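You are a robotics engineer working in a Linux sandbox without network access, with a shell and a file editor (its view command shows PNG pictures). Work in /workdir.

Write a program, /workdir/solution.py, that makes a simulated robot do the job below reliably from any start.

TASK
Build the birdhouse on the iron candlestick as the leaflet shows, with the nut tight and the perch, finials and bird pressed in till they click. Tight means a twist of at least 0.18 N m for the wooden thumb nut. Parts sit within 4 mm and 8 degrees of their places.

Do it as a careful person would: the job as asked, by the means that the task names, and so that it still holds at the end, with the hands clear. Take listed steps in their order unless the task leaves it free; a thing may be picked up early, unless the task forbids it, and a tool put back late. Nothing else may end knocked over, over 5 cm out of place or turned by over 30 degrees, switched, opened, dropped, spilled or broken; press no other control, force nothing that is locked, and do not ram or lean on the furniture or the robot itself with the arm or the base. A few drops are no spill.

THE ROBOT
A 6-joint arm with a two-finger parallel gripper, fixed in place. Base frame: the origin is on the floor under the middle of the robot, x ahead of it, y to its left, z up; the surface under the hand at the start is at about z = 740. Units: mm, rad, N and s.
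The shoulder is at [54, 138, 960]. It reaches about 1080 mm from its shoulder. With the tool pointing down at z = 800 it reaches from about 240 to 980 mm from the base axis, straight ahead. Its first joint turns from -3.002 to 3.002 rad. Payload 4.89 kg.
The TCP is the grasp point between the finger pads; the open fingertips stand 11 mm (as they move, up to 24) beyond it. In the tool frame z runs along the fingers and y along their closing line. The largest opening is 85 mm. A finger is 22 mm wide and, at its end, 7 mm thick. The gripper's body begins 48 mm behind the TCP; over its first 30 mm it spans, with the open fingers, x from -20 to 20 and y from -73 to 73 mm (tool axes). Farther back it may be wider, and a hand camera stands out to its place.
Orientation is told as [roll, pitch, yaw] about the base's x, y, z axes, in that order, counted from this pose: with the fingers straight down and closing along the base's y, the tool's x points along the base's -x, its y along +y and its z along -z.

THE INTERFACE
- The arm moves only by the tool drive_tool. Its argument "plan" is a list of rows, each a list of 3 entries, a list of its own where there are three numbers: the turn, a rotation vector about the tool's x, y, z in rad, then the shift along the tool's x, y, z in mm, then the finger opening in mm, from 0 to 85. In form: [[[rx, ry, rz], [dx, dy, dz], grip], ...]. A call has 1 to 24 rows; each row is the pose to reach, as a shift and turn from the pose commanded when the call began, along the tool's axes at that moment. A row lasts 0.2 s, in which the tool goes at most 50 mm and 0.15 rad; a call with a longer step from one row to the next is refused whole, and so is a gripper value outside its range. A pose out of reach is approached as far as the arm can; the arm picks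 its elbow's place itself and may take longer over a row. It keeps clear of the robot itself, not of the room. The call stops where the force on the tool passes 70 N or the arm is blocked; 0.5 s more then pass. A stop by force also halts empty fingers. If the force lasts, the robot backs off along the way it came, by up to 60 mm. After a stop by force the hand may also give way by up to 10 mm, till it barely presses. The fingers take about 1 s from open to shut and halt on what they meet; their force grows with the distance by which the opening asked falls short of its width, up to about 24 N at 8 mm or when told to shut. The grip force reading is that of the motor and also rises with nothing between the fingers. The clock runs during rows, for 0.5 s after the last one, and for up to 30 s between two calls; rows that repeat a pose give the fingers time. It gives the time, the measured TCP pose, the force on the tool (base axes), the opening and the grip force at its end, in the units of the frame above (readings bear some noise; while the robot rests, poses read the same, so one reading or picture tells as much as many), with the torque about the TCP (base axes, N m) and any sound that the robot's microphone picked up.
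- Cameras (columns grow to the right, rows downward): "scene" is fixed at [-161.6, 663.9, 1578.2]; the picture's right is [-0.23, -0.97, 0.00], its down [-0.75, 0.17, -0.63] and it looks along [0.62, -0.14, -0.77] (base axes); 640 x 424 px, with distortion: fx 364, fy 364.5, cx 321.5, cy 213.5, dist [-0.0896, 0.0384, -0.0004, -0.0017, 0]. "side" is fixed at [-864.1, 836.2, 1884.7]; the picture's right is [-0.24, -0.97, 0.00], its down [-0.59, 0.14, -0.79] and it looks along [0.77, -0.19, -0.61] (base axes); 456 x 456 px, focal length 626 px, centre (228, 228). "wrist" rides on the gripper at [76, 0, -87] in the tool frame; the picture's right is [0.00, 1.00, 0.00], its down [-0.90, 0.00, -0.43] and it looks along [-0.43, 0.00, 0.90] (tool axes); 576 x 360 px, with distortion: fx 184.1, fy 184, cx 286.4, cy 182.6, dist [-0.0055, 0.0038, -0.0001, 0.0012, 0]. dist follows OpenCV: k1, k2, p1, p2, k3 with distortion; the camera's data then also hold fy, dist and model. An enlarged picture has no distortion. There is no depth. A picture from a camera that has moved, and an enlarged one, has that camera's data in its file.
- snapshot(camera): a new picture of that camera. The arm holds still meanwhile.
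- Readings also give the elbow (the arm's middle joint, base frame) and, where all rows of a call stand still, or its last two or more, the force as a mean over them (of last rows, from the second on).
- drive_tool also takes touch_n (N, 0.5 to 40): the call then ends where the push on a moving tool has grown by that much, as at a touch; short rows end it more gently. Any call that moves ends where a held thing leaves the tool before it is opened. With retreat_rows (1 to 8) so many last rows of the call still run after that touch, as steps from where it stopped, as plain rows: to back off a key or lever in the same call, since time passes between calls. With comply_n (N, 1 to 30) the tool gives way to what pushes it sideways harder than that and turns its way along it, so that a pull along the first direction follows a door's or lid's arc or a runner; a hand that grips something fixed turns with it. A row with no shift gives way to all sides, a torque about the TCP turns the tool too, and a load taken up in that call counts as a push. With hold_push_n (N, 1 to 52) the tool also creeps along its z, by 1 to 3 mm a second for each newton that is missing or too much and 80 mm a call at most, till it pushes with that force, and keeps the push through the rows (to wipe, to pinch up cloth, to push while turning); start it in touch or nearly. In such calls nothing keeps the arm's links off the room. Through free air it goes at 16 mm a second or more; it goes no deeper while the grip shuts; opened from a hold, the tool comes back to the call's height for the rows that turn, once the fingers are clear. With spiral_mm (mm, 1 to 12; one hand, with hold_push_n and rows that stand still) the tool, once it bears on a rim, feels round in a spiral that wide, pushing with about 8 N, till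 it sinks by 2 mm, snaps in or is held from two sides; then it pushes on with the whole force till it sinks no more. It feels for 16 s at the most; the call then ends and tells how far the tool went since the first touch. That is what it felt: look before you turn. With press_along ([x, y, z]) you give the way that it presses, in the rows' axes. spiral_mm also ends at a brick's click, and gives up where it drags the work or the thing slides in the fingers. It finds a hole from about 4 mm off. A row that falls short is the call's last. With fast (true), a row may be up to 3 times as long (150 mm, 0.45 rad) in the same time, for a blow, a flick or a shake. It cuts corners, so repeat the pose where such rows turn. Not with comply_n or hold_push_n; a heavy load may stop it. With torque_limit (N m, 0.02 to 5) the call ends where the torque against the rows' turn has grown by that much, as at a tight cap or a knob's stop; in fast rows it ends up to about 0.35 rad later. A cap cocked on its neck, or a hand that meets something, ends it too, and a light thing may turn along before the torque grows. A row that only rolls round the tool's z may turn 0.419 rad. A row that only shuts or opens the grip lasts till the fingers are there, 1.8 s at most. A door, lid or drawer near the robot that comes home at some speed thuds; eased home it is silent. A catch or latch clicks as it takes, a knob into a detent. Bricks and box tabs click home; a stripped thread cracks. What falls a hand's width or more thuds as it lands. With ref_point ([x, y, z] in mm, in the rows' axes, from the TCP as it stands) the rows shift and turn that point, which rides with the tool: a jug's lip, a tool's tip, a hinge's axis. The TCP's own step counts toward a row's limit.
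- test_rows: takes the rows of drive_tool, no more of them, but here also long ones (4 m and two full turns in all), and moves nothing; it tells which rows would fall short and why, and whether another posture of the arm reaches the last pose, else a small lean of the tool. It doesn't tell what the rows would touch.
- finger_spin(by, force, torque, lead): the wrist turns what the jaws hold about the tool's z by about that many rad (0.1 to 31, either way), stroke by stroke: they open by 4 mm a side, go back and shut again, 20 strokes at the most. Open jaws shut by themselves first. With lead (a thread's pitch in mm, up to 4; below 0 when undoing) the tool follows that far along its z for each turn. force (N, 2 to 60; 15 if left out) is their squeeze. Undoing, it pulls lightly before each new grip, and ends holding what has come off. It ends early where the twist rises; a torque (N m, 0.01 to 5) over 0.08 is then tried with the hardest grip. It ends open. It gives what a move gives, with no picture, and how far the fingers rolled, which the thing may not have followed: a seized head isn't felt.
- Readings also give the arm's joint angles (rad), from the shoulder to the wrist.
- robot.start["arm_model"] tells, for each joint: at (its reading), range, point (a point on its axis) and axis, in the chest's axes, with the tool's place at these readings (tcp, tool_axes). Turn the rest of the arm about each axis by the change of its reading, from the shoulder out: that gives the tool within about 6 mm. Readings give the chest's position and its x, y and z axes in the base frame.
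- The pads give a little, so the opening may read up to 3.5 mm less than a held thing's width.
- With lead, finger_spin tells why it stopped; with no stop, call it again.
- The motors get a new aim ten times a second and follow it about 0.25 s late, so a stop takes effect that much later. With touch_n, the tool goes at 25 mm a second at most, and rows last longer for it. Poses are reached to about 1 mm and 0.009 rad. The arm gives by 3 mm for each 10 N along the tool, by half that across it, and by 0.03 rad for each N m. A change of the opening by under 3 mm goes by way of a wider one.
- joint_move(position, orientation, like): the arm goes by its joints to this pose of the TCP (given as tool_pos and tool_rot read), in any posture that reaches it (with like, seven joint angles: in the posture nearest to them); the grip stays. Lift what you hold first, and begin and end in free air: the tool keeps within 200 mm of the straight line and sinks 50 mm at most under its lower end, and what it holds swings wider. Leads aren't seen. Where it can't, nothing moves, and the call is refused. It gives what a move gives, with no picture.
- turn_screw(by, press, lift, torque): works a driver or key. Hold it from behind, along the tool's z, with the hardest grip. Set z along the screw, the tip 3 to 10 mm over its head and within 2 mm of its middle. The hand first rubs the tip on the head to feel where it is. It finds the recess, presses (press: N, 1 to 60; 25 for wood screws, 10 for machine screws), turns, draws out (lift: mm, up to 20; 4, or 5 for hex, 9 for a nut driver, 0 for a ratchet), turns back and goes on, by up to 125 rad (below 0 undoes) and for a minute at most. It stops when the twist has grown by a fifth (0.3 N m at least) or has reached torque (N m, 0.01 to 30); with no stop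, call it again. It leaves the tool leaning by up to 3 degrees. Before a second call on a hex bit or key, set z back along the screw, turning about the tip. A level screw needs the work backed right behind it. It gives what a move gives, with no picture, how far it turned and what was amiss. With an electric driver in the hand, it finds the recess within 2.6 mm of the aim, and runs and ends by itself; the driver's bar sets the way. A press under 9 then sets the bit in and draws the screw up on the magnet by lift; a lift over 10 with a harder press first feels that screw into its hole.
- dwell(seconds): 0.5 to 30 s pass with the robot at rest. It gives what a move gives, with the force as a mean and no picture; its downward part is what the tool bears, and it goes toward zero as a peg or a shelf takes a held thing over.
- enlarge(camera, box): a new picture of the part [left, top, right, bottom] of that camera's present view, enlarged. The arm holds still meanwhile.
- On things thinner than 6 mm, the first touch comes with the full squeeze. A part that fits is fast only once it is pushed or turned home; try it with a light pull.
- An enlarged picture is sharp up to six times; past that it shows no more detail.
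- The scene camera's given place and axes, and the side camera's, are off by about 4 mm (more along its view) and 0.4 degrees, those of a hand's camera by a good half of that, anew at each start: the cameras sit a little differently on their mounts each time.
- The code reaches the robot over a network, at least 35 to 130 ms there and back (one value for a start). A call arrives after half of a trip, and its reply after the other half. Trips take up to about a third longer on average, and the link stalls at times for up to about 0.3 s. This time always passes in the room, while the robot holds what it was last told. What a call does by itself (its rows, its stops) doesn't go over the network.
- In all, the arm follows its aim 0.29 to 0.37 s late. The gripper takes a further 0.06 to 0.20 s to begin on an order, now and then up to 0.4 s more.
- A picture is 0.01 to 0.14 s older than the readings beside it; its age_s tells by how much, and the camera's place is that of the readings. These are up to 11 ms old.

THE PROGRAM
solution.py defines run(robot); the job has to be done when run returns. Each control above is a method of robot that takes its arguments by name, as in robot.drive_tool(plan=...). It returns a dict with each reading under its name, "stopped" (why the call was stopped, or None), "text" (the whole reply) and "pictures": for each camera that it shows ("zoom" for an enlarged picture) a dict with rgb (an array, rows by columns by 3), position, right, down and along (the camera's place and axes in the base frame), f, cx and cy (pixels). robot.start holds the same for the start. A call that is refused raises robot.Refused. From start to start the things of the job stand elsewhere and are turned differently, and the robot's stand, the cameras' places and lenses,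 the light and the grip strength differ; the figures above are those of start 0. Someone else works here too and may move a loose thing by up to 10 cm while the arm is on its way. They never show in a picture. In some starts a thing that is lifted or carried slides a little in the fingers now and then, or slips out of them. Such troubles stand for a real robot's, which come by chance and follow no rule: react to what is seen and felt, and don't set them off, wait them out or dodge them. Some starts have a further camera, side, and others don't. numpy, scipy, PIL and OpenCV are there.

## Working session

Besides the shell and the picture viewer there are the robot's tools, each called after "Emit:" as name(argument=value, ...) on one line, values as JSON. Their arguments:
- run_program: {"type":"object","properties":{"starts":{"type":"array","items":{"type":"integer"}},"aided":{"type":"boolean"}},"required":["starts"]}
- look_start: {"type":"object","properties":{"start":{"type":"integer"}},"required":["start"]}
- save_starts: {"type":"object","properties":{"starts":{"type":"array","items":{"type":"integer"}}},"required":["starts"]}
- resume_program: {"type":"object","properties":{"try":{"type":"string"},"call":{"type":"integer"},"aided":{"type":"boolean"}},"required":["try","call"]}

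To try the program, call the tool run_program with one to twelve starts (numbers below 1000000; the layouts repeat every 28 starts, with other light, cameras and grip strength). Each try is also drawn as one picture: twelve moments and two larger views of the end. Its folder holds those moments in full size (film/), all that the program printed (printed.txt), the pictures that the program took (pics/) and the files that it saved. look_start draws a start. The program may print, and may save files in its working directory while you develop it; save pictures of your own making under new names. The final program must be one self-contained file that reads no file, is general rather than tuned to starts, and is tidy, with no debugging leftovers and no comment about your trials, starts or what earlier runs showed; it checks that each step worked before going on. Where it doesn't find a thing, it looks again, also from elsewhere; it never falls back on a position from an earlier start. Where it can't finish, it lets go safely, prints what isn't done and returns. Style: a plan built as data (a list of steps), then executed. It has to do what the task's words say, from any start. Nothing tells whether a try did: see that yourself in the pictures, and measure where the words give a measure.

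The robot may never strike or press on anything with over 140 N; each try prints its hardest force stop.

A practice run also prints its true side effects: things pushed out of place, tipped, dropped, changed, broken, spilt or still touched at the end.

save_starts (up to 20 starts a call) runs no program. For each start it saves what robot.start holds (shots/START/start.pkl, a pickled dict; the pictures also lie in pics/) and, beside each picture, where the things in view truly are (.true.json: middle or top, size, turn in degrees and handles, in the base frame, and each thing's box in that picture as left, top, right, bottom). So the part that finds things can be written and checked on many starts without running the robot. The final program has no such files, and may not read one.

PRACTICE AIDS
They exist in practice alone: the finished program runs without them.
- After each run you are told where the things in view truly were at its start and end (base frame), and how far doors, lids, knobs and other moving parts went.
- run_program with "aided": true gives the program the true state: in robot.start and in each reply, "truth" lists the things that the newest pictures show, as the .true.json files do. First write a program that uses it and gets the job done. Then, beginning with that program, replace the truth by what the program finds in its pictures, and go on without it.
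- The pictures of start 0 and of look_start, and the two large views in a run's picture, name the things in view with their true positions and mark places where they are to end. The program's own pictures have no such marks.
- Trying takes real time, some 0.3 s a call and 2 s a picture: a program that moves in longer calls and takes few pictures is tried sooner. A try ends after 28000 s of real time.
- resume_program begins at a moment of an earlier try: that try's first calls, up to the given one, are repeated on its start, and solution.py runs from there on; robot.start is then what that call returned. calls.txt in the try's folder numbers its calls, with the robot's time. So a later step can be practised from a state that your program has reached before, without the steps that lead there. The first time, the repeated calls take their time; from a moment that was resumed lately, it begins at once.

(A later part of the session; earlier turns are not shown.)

View /workdir/runs/032_start84/film.png

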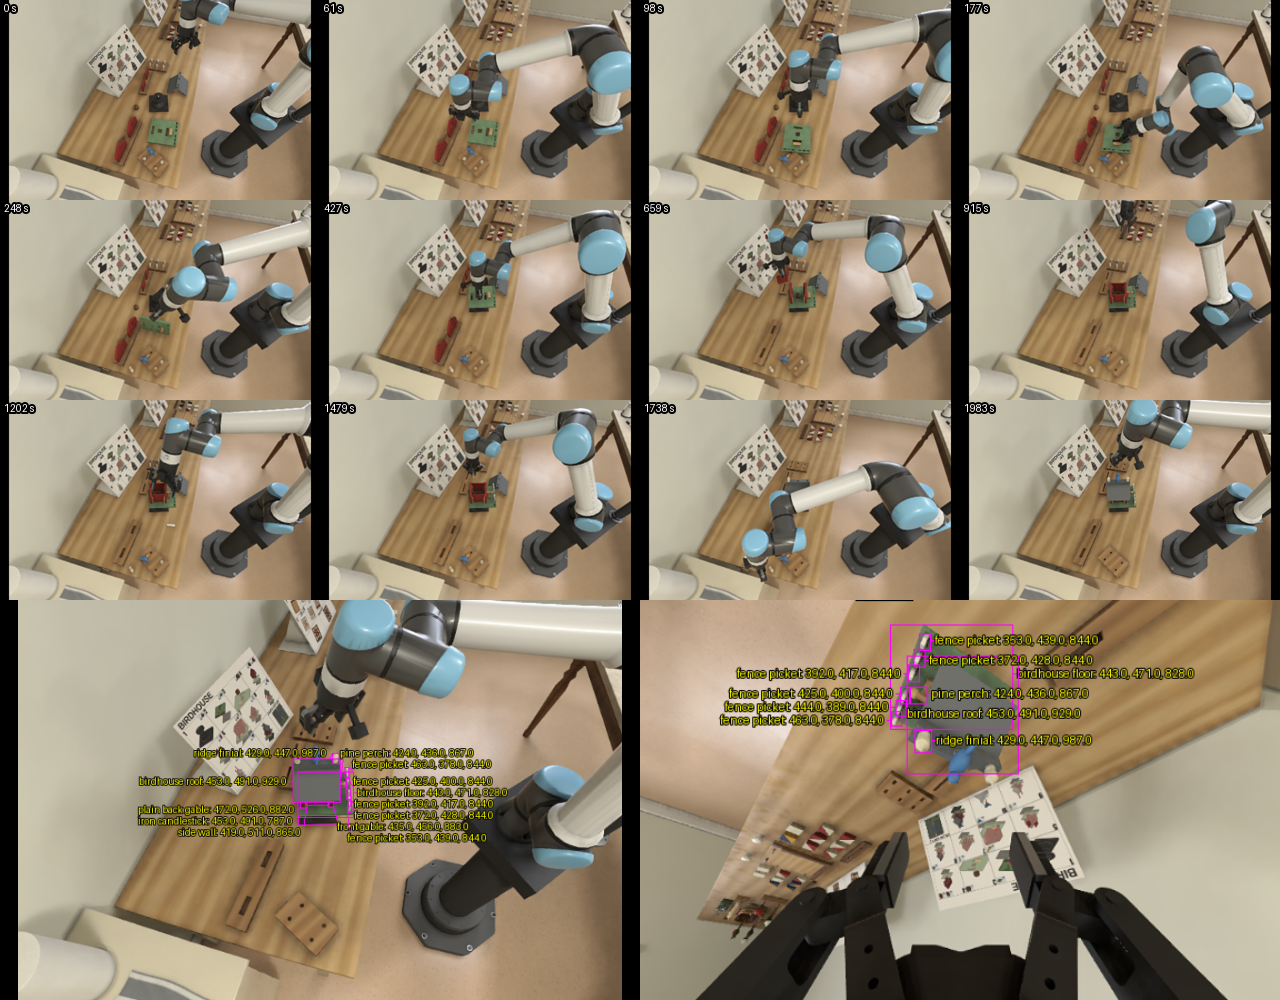

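```bash
cd /workdir && ls && wc -l src/*.py && cat src/*.py | awk 'length>120' | head && cat mk.sh && diff -r dev/src_030 src | head -150
```

```text
__pycache__
dev
mk.sh
mont.py
pics
runs
shots
solution.py
src
start0
   207 src/a_geometry.py
   196 src/b_kit.py
   418 src/c_vision.py
   127 src/d_arm.py
   462 src/e_plan.py
   664 src/f_build.py
  2074 total
#!/bin/sh
cd /workdir; cat src/*.py dev/harness.py dev/log.py "$@" > solution.py && python3 -m py_compile solution.py
diff -r dev/src_030/b_kit.py src/b_kit.py
54a55
> HOLDERS = (GABLE_RACK, WALL_RACK, PICKET_RACK, TRAY)
diff -r dev/src_030/f_build.py src/f_build.py
169,171c169,174
<         if (self.adopt(things, unmoved) or self.adopt(things, matches, SURE)
<                 or self.search(things, view, region, least=SURE if loose else FAIR)):
<             return misplacement(thing, before)[0] < 12
---
>         found = (self.adopt(things, unmoved) or self.adopt(things, matches, SURE)
>                  or self.search(things, view, region, least=SURE if loose else FAIR))
>         if things[0].shape in HOLDERS:
>             found = self.take_stock(things, view, found)
>         if found:
>             return misplacement(thing, before)[0] < 12 and self.scene.carrier(thing) is things[0]
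173c176
<             self.lost = thing if loose else self.lost
---
>             self.lost = thing if thing.shape in GRASPS and not self.held else self.lost
176a180,188
>     def take_stock(self, things, view, found):
>         """Counts as loose the parts that do not show in their holder. Returns whether the holder is found."""
>         holder, *parts = things
>         found = found or self.adopt(things, [self.match([holder], [view], ON_TABLE, r) for r in (3, 8, 14)], SURE)
>         for part in parts:
>             if found and view.coloured([part], self.obstacles()) < FAINT:
>                 self.scene.spots[part.name] = None
>         return found
> 
450a463
>                 touched = touched or self.arm.force @ out > 3
```

```bash
cd /workdir && cp -r src dev/src_032 && cat src/a_geometry.py src/b_kit.py
```

```text
"""Builds the birdhouse on the iron candlestick, as its leaflet shows.

Lengths are in mm and forces in N. Angles are in degrees, except for joint angles and rotation vectors.
"""
import collections
import functools
import itertools
import math
from dataclasses import dataclass, replace

import cv2
import numpy as np
from scipy.spatial import ConvexHull
from scipy.spatial.transform import Rotation


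class Trouble(Exception):
    """Something did not work, and may be tried again."""


class Failure(Exception):
    """The job cannot be finished."""


# ---------------------------------------------------------------- poses and shapes

class Pose:
    """A rigid placement. pose @ pose composes; pose @ points places the points."""

    def __init__(self, p=(0, 0, 0), R=np.eye(3)):
        self.p, self.R = np.array(p, float), np.array(R, float)

    def __matmul__(self, other):
        if isinstance(other, Pose):
            return Pose(self.R @ other.p + self.p, self.R @ other.R)
        return np.asarray(other, float) @ self.R.T + self.p

    def inverse(self):
        back = np.linalg.inv(self.R)
        return Pose(-back @ self.p, back)

    def moved(self, shift):
        return Pose(self.p + shift, self.R)

    def rotvec(self):
        return Rotation.from_matrix(self.R).as_rotvec()

    def angle(self):
        return math.degrees(np.linalg.norm(self.rotvec()))

    def yaw(self):
        return math.degrees(math.atan2(self.R[1, 0], self.R[0, 0]))

    def towards(self, other, share):
        step = self.inverse() @ other
        return self @ twist(np.r_[step.p, step.rotvec()] * share)


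def twist(x):
    return Pose(x[:3], Rotation.from_rotvec(x[3:]).as_matrix())


def turn(axis, degrees):
    return Pose(R=Rotation.from_euler(axis, degrees, degrees=True).as_matrix())


def about(frame, motion):
    """A motion that is given in a frame, in the base frame."""
    return frame @ motion @ frame.inverse()


def at(x=0.0, y=0.0, z=0.0, yaw=0.0):
    return Pose((x, y, z), turn("z", yaw).R)


X, Y, Z = np.eye(3)
DOWN = Pose(R=np.diag([-1.0, 1.0, -1.0]))


def box(x0, x1, y0, y1, z0, z1):
    return np.array(list(itertools.product((x0, x1), (y0, y1), (z0, z1))), float)


def plate(outline, y0, y1):
    """An (x, z) outline, drawn out along y."""
    return np.array([(x, y, z) for x, z in outline for y in (y0, y1)], float)


def lathe(*profile, sides=20):
    """A (radius, z) profile, turned round z."""
    a = np.arange(sides) * 2 * np.pi / sides
    return np.concatenate([np.c_[r * np.cos(a), r * np.sin(a), np.full(sides, z)] for r, z in profile])


def egg(x, z, length, width, height, pitch=0.0):
    ball = lathe(*[(math.sin(u), math.cos(u)) for u in np.linspace(0.1, np.pi - 0.1, 10)], sides=16)
    return at(x, 0, z) @ turn("y", -pitch) @ (ball[:, [2, 0, 1]] * [length, width, height])


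def slot(x, y, length, width):
    """The rim of a slot in the plane z = 0, with that plane's normal."""
    corners = [(-1, -1), (1, -1), (1, 1), (-1, 1)]
    return np.array([(x + i * length / 2, y + j * width / 2, 0) for i, j in corners]), Z


def bore(pose, radius):
    """The rim of a round hole in the xy plane of a pose, with that plane's normal."""
    return pose @ lathe((radius, 0)), pose.R[:, 2]


class Shape:
    """A union of convex solids, with the rims of its holes and points along all its edges."""

    def __init__(self, solids, rims=(), colour=None, step=2.5):
        self.solids, self.colour, self.planes, edges = solids, colour, [], []
        for points in solids:
            hull = ConvexHull(points)
            normal, corner = hull.equations[:, :3], hull.simplices
            self.planes.append(np.unique(hull.equations.round(5), axis=0))
            i, k = np.nonzero(hull.neighbors > np.arange(len(normal))[:, None])
            j = hull.neighbors[i, k]
            rows = np.c_[points[corner[i, (k + 1) % 3]], points[corner[i, (k + 2) % 3]], normal[i], normal[j]]
            edges.append(rows[(normal[i] * normal[j]).sum(1) < 0.99999])
        edges += [np.c_[loop, np.roll(loop, -1, 0), np.tile(n, (len(loop), 2))] for loop, n in rims]
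        start, end, left, right = np.split(np.concatenate(edges), 4, axis=1)
        length = np.linalg.norm(end - start, axis=1)
        count = np.maximum(1, np.round(length / step)).astype(int)
        e = np.repeat(np.arange(len(count)), count)
        along = (np.arange(len(e)) - np.repeat(np.cumsum(count) - count, count) + 0.5) / count[e]
        self.points = start[e] + along[:, None] * (end - start)[e]
        self.tangent = ((end - start) / length[:, None])[e]
        self.weight = np.minimum(1, (length / count)[e] / step)
        self.left, self.right = left[e], right[e]
        bend = (self.left * self.right).sum(1)
        self.sharp = (bend < 0.8) | (bend > 0.999999)
        self.corners = np.concatenate(solids)
        self.low, self.high = self.corners.min(0), self.corners.max(0)
        self.middle, self.radius = (self.low + self.high) / 2, np.linalg.norm(self.high - self.low) / 2

    def inner(self):
        """Points spread evenly through the shape."""
        points = np.random.default_rng(0).uniform(self.low, self.high, (3000, 3))
        return points[self.depths(points) < -1.5][:60]

    def centre(self):
        """The centre of mass."""
        points = np.random.default_rng(0).uniform(self.low, self.high, (20000, 3))
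        return points[self.depths(points) < 0].mean(0)

    def depths(self, points):
        """How far outside each point lies."""
        return np.min([(points @ planes[:, :3].T + planes[:, 3]).max(1) for planes in self.planes], axis=0)

    def hides(self, points, eye, margin):
        """Which points lie behind this shape, grown by the margin, as seen from the eye."""
        hidden = np.zeros(len(points), bool)
        ray = points - eye
        aside = np.linalg.norm(np.cross(ray, self.middle - eye), axis=1)
        near = np.nonzero(aside < (self.radius + 3) * np.linalg.norm(ray, axis=1))[0]
        for planes in self.planes if len(near) else ():
            a = points[near] @ planes[:, :3].T + planes[:, 3] - margin
            b = planes[:, :3] @ eye + planes[:, 3] - margin
            cut = a / np.where(a == b, 1e-9, a - b)
            enter = np.where((a > 0) & (b <= 0), cut, 0).max(1)
            leave = np.where((a <= 0) & (b > 0), cut, 1).min(1)
            hidden[near] |= (enter < leave) & ~((a > 0) & (b > 0)).any(1)
        return hidden

    def outline(self, eye):
        """The edge points that show from the eye."""
        ray = eye - self.points
        a, b = (ray * self.left).sum(1) > 0, (ray * self.right).sum(1) > 0
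        shown = np.nonzero((a != b) | (self.sharp & a & b))[0]
        return shown[~self.hides(self.points[shown], eye, -0.15)]

    def distance(self, points, far):
        """How near the nearest of the points is, up to far."""
        points = points[((points > self.low - far) & (points < self.high + far)).all(1)]
        return self.depths(points).min(initial=far)


@dataclass(eq=False)
class Thing:
    name: str
    shape: Shape
    pose: Pose

    def moved(self, motion):
        return Thing(self.name, self.shape, motion @ self.pose)

    def middle(self):
        return self.pose @ self.shape.middle

    def corners(self):
        return self.pose @ self.shape.corners

    def gap(self, other, far):
        """The room between two things, up to far."""
        if np.linalg.norm(self.middle() - other.middle()) > self.shape.radius + other.shape.radius + far:
            return far
        relative = self.pose.inverse() @ other.pose
        return min(self.shape.distance(relative @ other.shape.points, far),
                   other.shape.distance(relative.inverse() @ self.shape.points, far))


# ---------------------------------------------------------------- the kit

GABLE_Y, WALL_X, PICKET_Y, PICKET_XS = 42.0, 40.0, -94.0, (19.0, -19.0, 41.0, -41.0, 63.0, -63.0)
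PERCH_Z, PEAK_Z, RIDGE_Z, FINIAL_Y = 41.0, 122.0, 92.0, 50.0
TABLE_Z, SEAT_Z, STUD_Z = 740.0, 86.7, 95.0
PEG = lathe((4, 0), (4, -11), sides=12)


def gable(*rims):
    """Origin: the middle of the lower edge. The cleats that guide the walls are on the +y side."""
    cleats = [plate([(x + s * 3.5, 1), (x + s * 11.5, 1), (x + s * 11.5, 61.6), (x + s * 6.5, 61.6),
                     (x + s * 3.5, 56)], 6.01, 11) for x in (-WALL_X, WALL_X) for s in (-1, 1)]
    board = plate([(-52, 0), (52, 0), (52, 70), (0, PEAK_Z), (-52, 70)], -6, 6)
    shape = Shape([board, box(-25, 25, -6, 6, -11, -0.01), *cleats], rims, "red")
    shape.inner = np.array([(x, y, z) for x, y, z in shape.inner if z > 62 or (abs(x) < 27 and z > 0)])
    return shape


CANDLESTICK = Shape([box(-62, 62, -62, 62, 0, 8.7), lathe((46, 8.71), (46, 14), (12, 30), sides=32),
                     lathe((36, 68), (36, 74.7), sides=32), box(-10.9, 10.9, -10.9, 10.9, 74.71, 84.1),
                     lathe((4, 84.11), (4, STUD_Z), sides=12)], colour="black")
FLOOR_SLOTS = [slot(0, 0, 24.8, 24.8), slot(0, GABLE_Y, 53.5, 15), slot(0, -GABLE_Y, 53.5, 15),
               *[slot(x, PICKET_Y, 17.4, 9.1) for x in PICKET_XS]]
FLOOR = Shape([box(-76, 76, -104.5, 60.5, -12, 0), box(-20, 20, -71.5, -55, 0.01, 15)],
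              FLOOR_SLOTS + [(loop - 12 * Z, -Z) for loop, _ in FLOOR_SLOTS[:3]], "green")
NUT = Shape([lathe((16.9, 0.7), (16.6, 16.8), sides=32)], [bore(at(z=0.7) @ turn("x", 180), 4.3)], "brown")
BACK_GABLE = gable()
FRONT_GABLE = gable(bore(at(0, -6, 74.7) @ turn("x", 90), 15), bore(at(0, 6, 74.7) @ turn("x", -90), 15),
                    bore(at(0, -6, PERCH_Z) @ turn("x", 90), 6))
GABLES = (BACK_GABLE, FRONT_GABLE)
WALL = Shape([box(-35.3, 35.3, -3, 3, 0, 77)], colour="red")
PICKET = Shape([plate([(-7, 0), (7, 0), (7, 43), (0, 52), (-7, 43)], -3, 3)], colour="white")
ROOF = Shape([box(-9.55, 9.55, -64, 64, 68, RIDGE_Z),
              *[plate([(s * 0.01, 65.6), (s * 65.6, 0), (s * 69.4, 3.8), (s * 3.8, 69.4)], -64, 64) for s in (-1, 1)]],
             [bore(at(0, y, RIDGE_Z), 5.8) for y in (-FINIAL_Y, 0, FINIAL_Y)], "grey")
FINIAL = Shape([lathe((8.1, 0.01), (8.1, 3.7), (5, 6.6)), lathe((5, 6.61), (8.5, 11.8), (8.5, 21.6), (2.8, 28.4)),
                lathe((2.8, 28.41), (0.65, 34.5)), PEG], colour="white")
PERCH = Shape([lathe((6.6, 0.01), (6.6, 2.6), (5, 5.3)), lathe((5, 5.31), (5, 28.6)),
               lathe((5, 28.61), (8, 30), (8, 36.4), (4.5, 39.6), (1, 40)), PEG], colour="pine")
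BIRD = Shape([egg(1.7, 20.8, 20, 11.5, 11.5, 14.3), egg(15.9, 33.6, 8, 8, 8), egg(-20.5, 24.1, 13.5, 4, 3.6, -19.5),
              lathe((6.8, 0.01), (6.8, 3)), lathe((2.5, 3.01), (2.5, 12), sides=12), PEG], colour="blue")
LEAFLET = Shape([np.array([(x, y, z) for x in (-211, 211) for y, z in ((0, 0), (149, 263), (191, 0))])], colour="white")


def holder(length, width, height, rims):
    return Shape([box(-length / 2, length / 2, -width / 2, width / 2, 0, height)],
                 [(loop + Z * height, normal) for loop, normal in rims])


PICKET_ROWS = list(itertools.product((-24, 24), (-50, 0, 50)))
GABLE_RACK = holder(270, 60, 19.5, [slot(x, 0, 53.5, 15) for x in (-72, 72)])
WALL_RACK = holder(210, 54, 20, [slot(x, 0, 74, 9.1) for x in (-54, 54)])
PICKET_RACK = holder(90, 150, 18, [slot(x, y, 17.4, 9.1) for x, y in PICKET_ROWS])
TRAY = holder(90, 150, 21.5, [bore(at(x, y), 5.8) for x in (-24, 24) for y in (-40, 40)])
HOLDERS = (GABLE_RACK, WALL_RACK, PICKET_RACK, TRAY)

# What stands together on the table: (name, shape, pose), the thing that carries the others first.
GROUPS = [
    [("gable rack", GABLE_RACK, at()), ("front gable", FRONT_GABLE, at(72, 0, 19.6)),
     ("back gable", BACK_GABLE, at(-72, 0, 19.6))],
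    [("wall rack", WALL_RACK, at()), ("wall 1", WALL, at(-54, 0, 5.6)), ("wall 2", WALL, at(54, 0, 5.6))],
    [("leaflet", LEAFLET, at())],
    [("floor", FLOOR, at(z=12))],
    [("candlestick", CANDLESTICK, at())],
    [("roof", ROOF, at())],
    [("picket rack", PICKET_RACK, at()),
     *[(f"picket {i + 1}", PICKET, at(x, y, 7)) for i, (x, y) in enumerate(PICKET_ROWS)]],
    [("tray", TRAY, at()), ("perch", PERCH, at(-24, -40, 22)), ("finial 1", FINIAL, at(24, -40, 22)),
     ("finial 2", FINIAL, at(-24, 40, 22)), ("bird", BIRD, at(24, 40, 22, 90))],
    [("nut", NUT, at())],
]

# The motions that leave a part as it was.
ROUND, HALF_TURNS = [at(yaw=a) for a in range(0, 360, 30)], [at(), at(yaw=180)]
SYMMETRIES = collections.defaultdict(lambda: [at()], {
    CANDLESTICK: ROUND[::3], PICKET: HALF_TURNS, ROOF: HALF_TURNS, NUT: ROUND, FINIAL: ROUND, PERCH: ROUND,
    WALL: HALF_TURNS + [at(z=77) @ turn(axis, 180) for axis in "xy"]})


def squared(shape, pose):
    """The same pose; for a round part that is not upright, with its y axis level."""
    if SYMMETRIES[shape] is not ROUND or abs(pose.R[2, 2]) > 0.98:
        return pose
    return pose @ at(yaw=math.degrees(math.atan2(pose.R[2, 1], pose.R[2, 0])))


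def misplacement(thing, goal):
    """How far a thing's middle is from where it would be in the goal pose, and by how much it is turned."""
    errors = [(goal @ same).inverse() @ thing.pose for same in SYMMETRIES[thing.shape]]
    error = min(errors, key=Pose.angle)
    angle = math.degrees(math.acos(min(1, error.R[2, 2]))) if SYMMETRIES[thing.shape] is ROUND else error.angle()
    return math.dist(error @ thing.shape.middle, thing.shape.middle), angle


@functools.cache
def rests(shape):
    """The poses in which a part can rest on the plane z = 0 with its centre over the origin, the lowest first."""
    planes, poses = ConvexHull(shape.corners).equations, []
    heights = -(planes[:, :3] @ shape.centre + planes[:, 3])
    for height, down in zip(np.sort(heights), planes[np.argsort(heights), :3]):
        foot = shape.corners[(shape.corners - shape.centre) @ down > height - 0.5] - shape.centre
        lying = Pose(R=Rotation.align_vectors([-Z], [down])[0].as_matrix())
        stable = ConvexHull((lying @ foot)[:, :2]).equations[:, 2].max() < -0.06 * height
        if stable and all((pose @ same).R[2] @ down > -0.9 for pose in poses for same in SYMMETRIES[shape]):
            lying = squared(shape, lying)
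            poses.append(lying.moved(Z * height - lying @ shape.centre))
    return poses


# ---------------------------------------------------------------- the robot's build

SHOULDER = np.array([60.0, 0.0, 960.0])
UPPER_ARM, FOREARM, WRIST_SIDE, WRIST_OUT, WRIST_TO_TCP = 425.0, 392.0, 134.0, 100.0, 242.0
ROLL_LIMIT = 2.98
CAMERA_MOUNT = at(75.6, 0, -87.5) @ turn("y", -25.5) @ turn("z", 90)


def fingertip(opening):
    """How far the fingertips stand beyond the TCP."""
    return math.sqrt(57.15 ** 2 - (opening / 2 - 5.6) ** 2) - 32.9


def pads(opening):
    tip = fingertip(opening)
    half = [(11, tip - 37.5), (11, tip - 4), (9.8, tip - 1.2), (7, tip)]
    outline = [(s * x, z) for x, z in half for s in (-1, 1)]
    return [plate(outline, s * opening / 2, s * (opening / 2 + 6.6)) for s in (-1, 1)]


@functools.cache
def hand_shape(opening):
    """The gripper and its camera in the tool frame."""
    def link(half_width, side, *joints, radius=6.5):
        return np.array([(x, side * (y + radius * math.cos(a)), z + radius * math.sin(a)) for y, z in joints
                         for a in np.arange(8) * np.pi / 4 for x in (-half_width, half_width)])

    inner, tip = opening / 2, fingertip(opening)
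    swing = math.asin((inner - 5.6) / 57.15) - 0.70
    knuckle = (30.6 + 31.8 * math.cos(swing + 0.13), -83.4 - 31.8 * math.sin(swing + 0.13))
    solids = [lathe((38, -78), (42, -150), (42, -200), sides=12), box(-20, 20, -38, 38, -78, -62),
              box(-56, -38, -17, 17, -135, -70), CAMERA_MOUNT @ box(-19, 19, -19, 19, -32, -8), *pads(opening)]
    for side in (-1, 1):
        backing = [(x, side * (inner + y), tip - z) for x in (-7.5, 7.5)
                   for y, z in ((6.6, 5.7), (11.4, 5.9), (13.2, 9), (13.4, 45), (6.6, 45))]
        solids += [np.array(backing), link(7.5, side, (inner + 7.8, tip - 42), (inner + 25.7, tip - 51)),
                   link(19.5, side, (inner + 7.8, tip - 45), (12.7, -77)),
                   link(13.5, side, (inner + 25.7, tip - 51), knuckle, (30.6, -83.4))]
    return Shape(solids, step=4)


def hand_at(tool, opening):
    return Thing("hand", hand_shape(round(min(85, max(1, opening)))), tool)


def joints_for(tool):
    """The six joint angles for a tool pose, and how much farther the arm could stretch."""
    axis = tool.R[:, 2]
    wrist = tool.p - WRIST_TO_TCP * axis - SHOULDER
    pan = math.atan2(wrist[1], wrist[0]) - math.asin(WRIST_SIDE / max(WRIST_SIDE, math.hypot(*wrist[:2])))
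    out, side = np.array([math.cos(pan), math.sin(pan), 0]), np.array([-math.sin(pan), math.cos(pan), 0])
    link = np.cross(axis, side)
    bend = math.atan2(np.linalg.norm(link), axis @ side)
    link /= np.linalg.norm(link) + 1e-12
    x, z = (wrist - WRIST_OUT * link) @ out, (wrist - WRIST_OUT * link)[2]
    elbow = math.acos(np.clip((x * x + z * z - UPPER_ARM ** 2 - FOREARM ** 2) / (2 * UPPER_ARM * FOREARM), -1, 1))
    lift = math.atan2(x, z) - math.atan2(FOREARM * math.sin(elbow), UPPER_ARM + FOREARM * math.cos(elbow))
    pitch = lift + elbow + math.atan2(link[2], link @ out)
    roll = math.atan2(link @ tool.R[:, 1], -link @ tool.R[:, 0])
    return np.array([pan, lift, elbow, pitch, bend, roll]), UPPER_ARM + FOREARM - math.hypot(x, z)


def arm_at(joints):
    """The tool pose for six joint angles, and points along the wrist and the forearm."""
    pan, lift, elbow, pitch, bend, roll = joints
    out, side = np.array([math.cos(pan), math.sin(pan), 0]), np.array([-math.sin(pan), math.cos(pan), 0])
    fore = math.sin(lift + elbow) * out + math.cos(lift + elbow) * Z
    end = SHOULDER + UPPER_ARM * (math.sin(lift) * out + math.cos(lift) * Z) + FOREARM * fore
    link = math.cos(pitch - lift - elbow) * out + math.sin(pitch - lift - elbow) * Z
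    wrist = end + WRIST_SIDE * side + WRIST_OUT * link
    axis = math.cos(bend) * side + math.sin(bend) * np.cross(side, link)
    x = -math.cos(roll) * link - math.sin(roll) * np.cross(axis, link)
    points = [wrist, wrist - WRIST_OUT * link, end + WRIST_SIDE / 2 * side, *[end - 80 * k * fore for k in range(4)]]
    return Pose(wrist + WRIST_TO_TCP * axis, np.c_[x, np.cross(axis, x), axis]), np.array(points)


def reachable(tool, spare=3.0):
    joints, slack = joints_for(tool)
    return slack >= spare and abs(joints[5]) < ROLL_LIMIT and 0.35 < joints[4] < np.pi - 0.35


def polar(point):
    """Radius and bearing of a point about the arm's base."""
    x, y = np.asarray(point)[:2] - SHOULDER[:2]
    return math.hypot(x, y), math.degrees(math.atan2(y, x))
```

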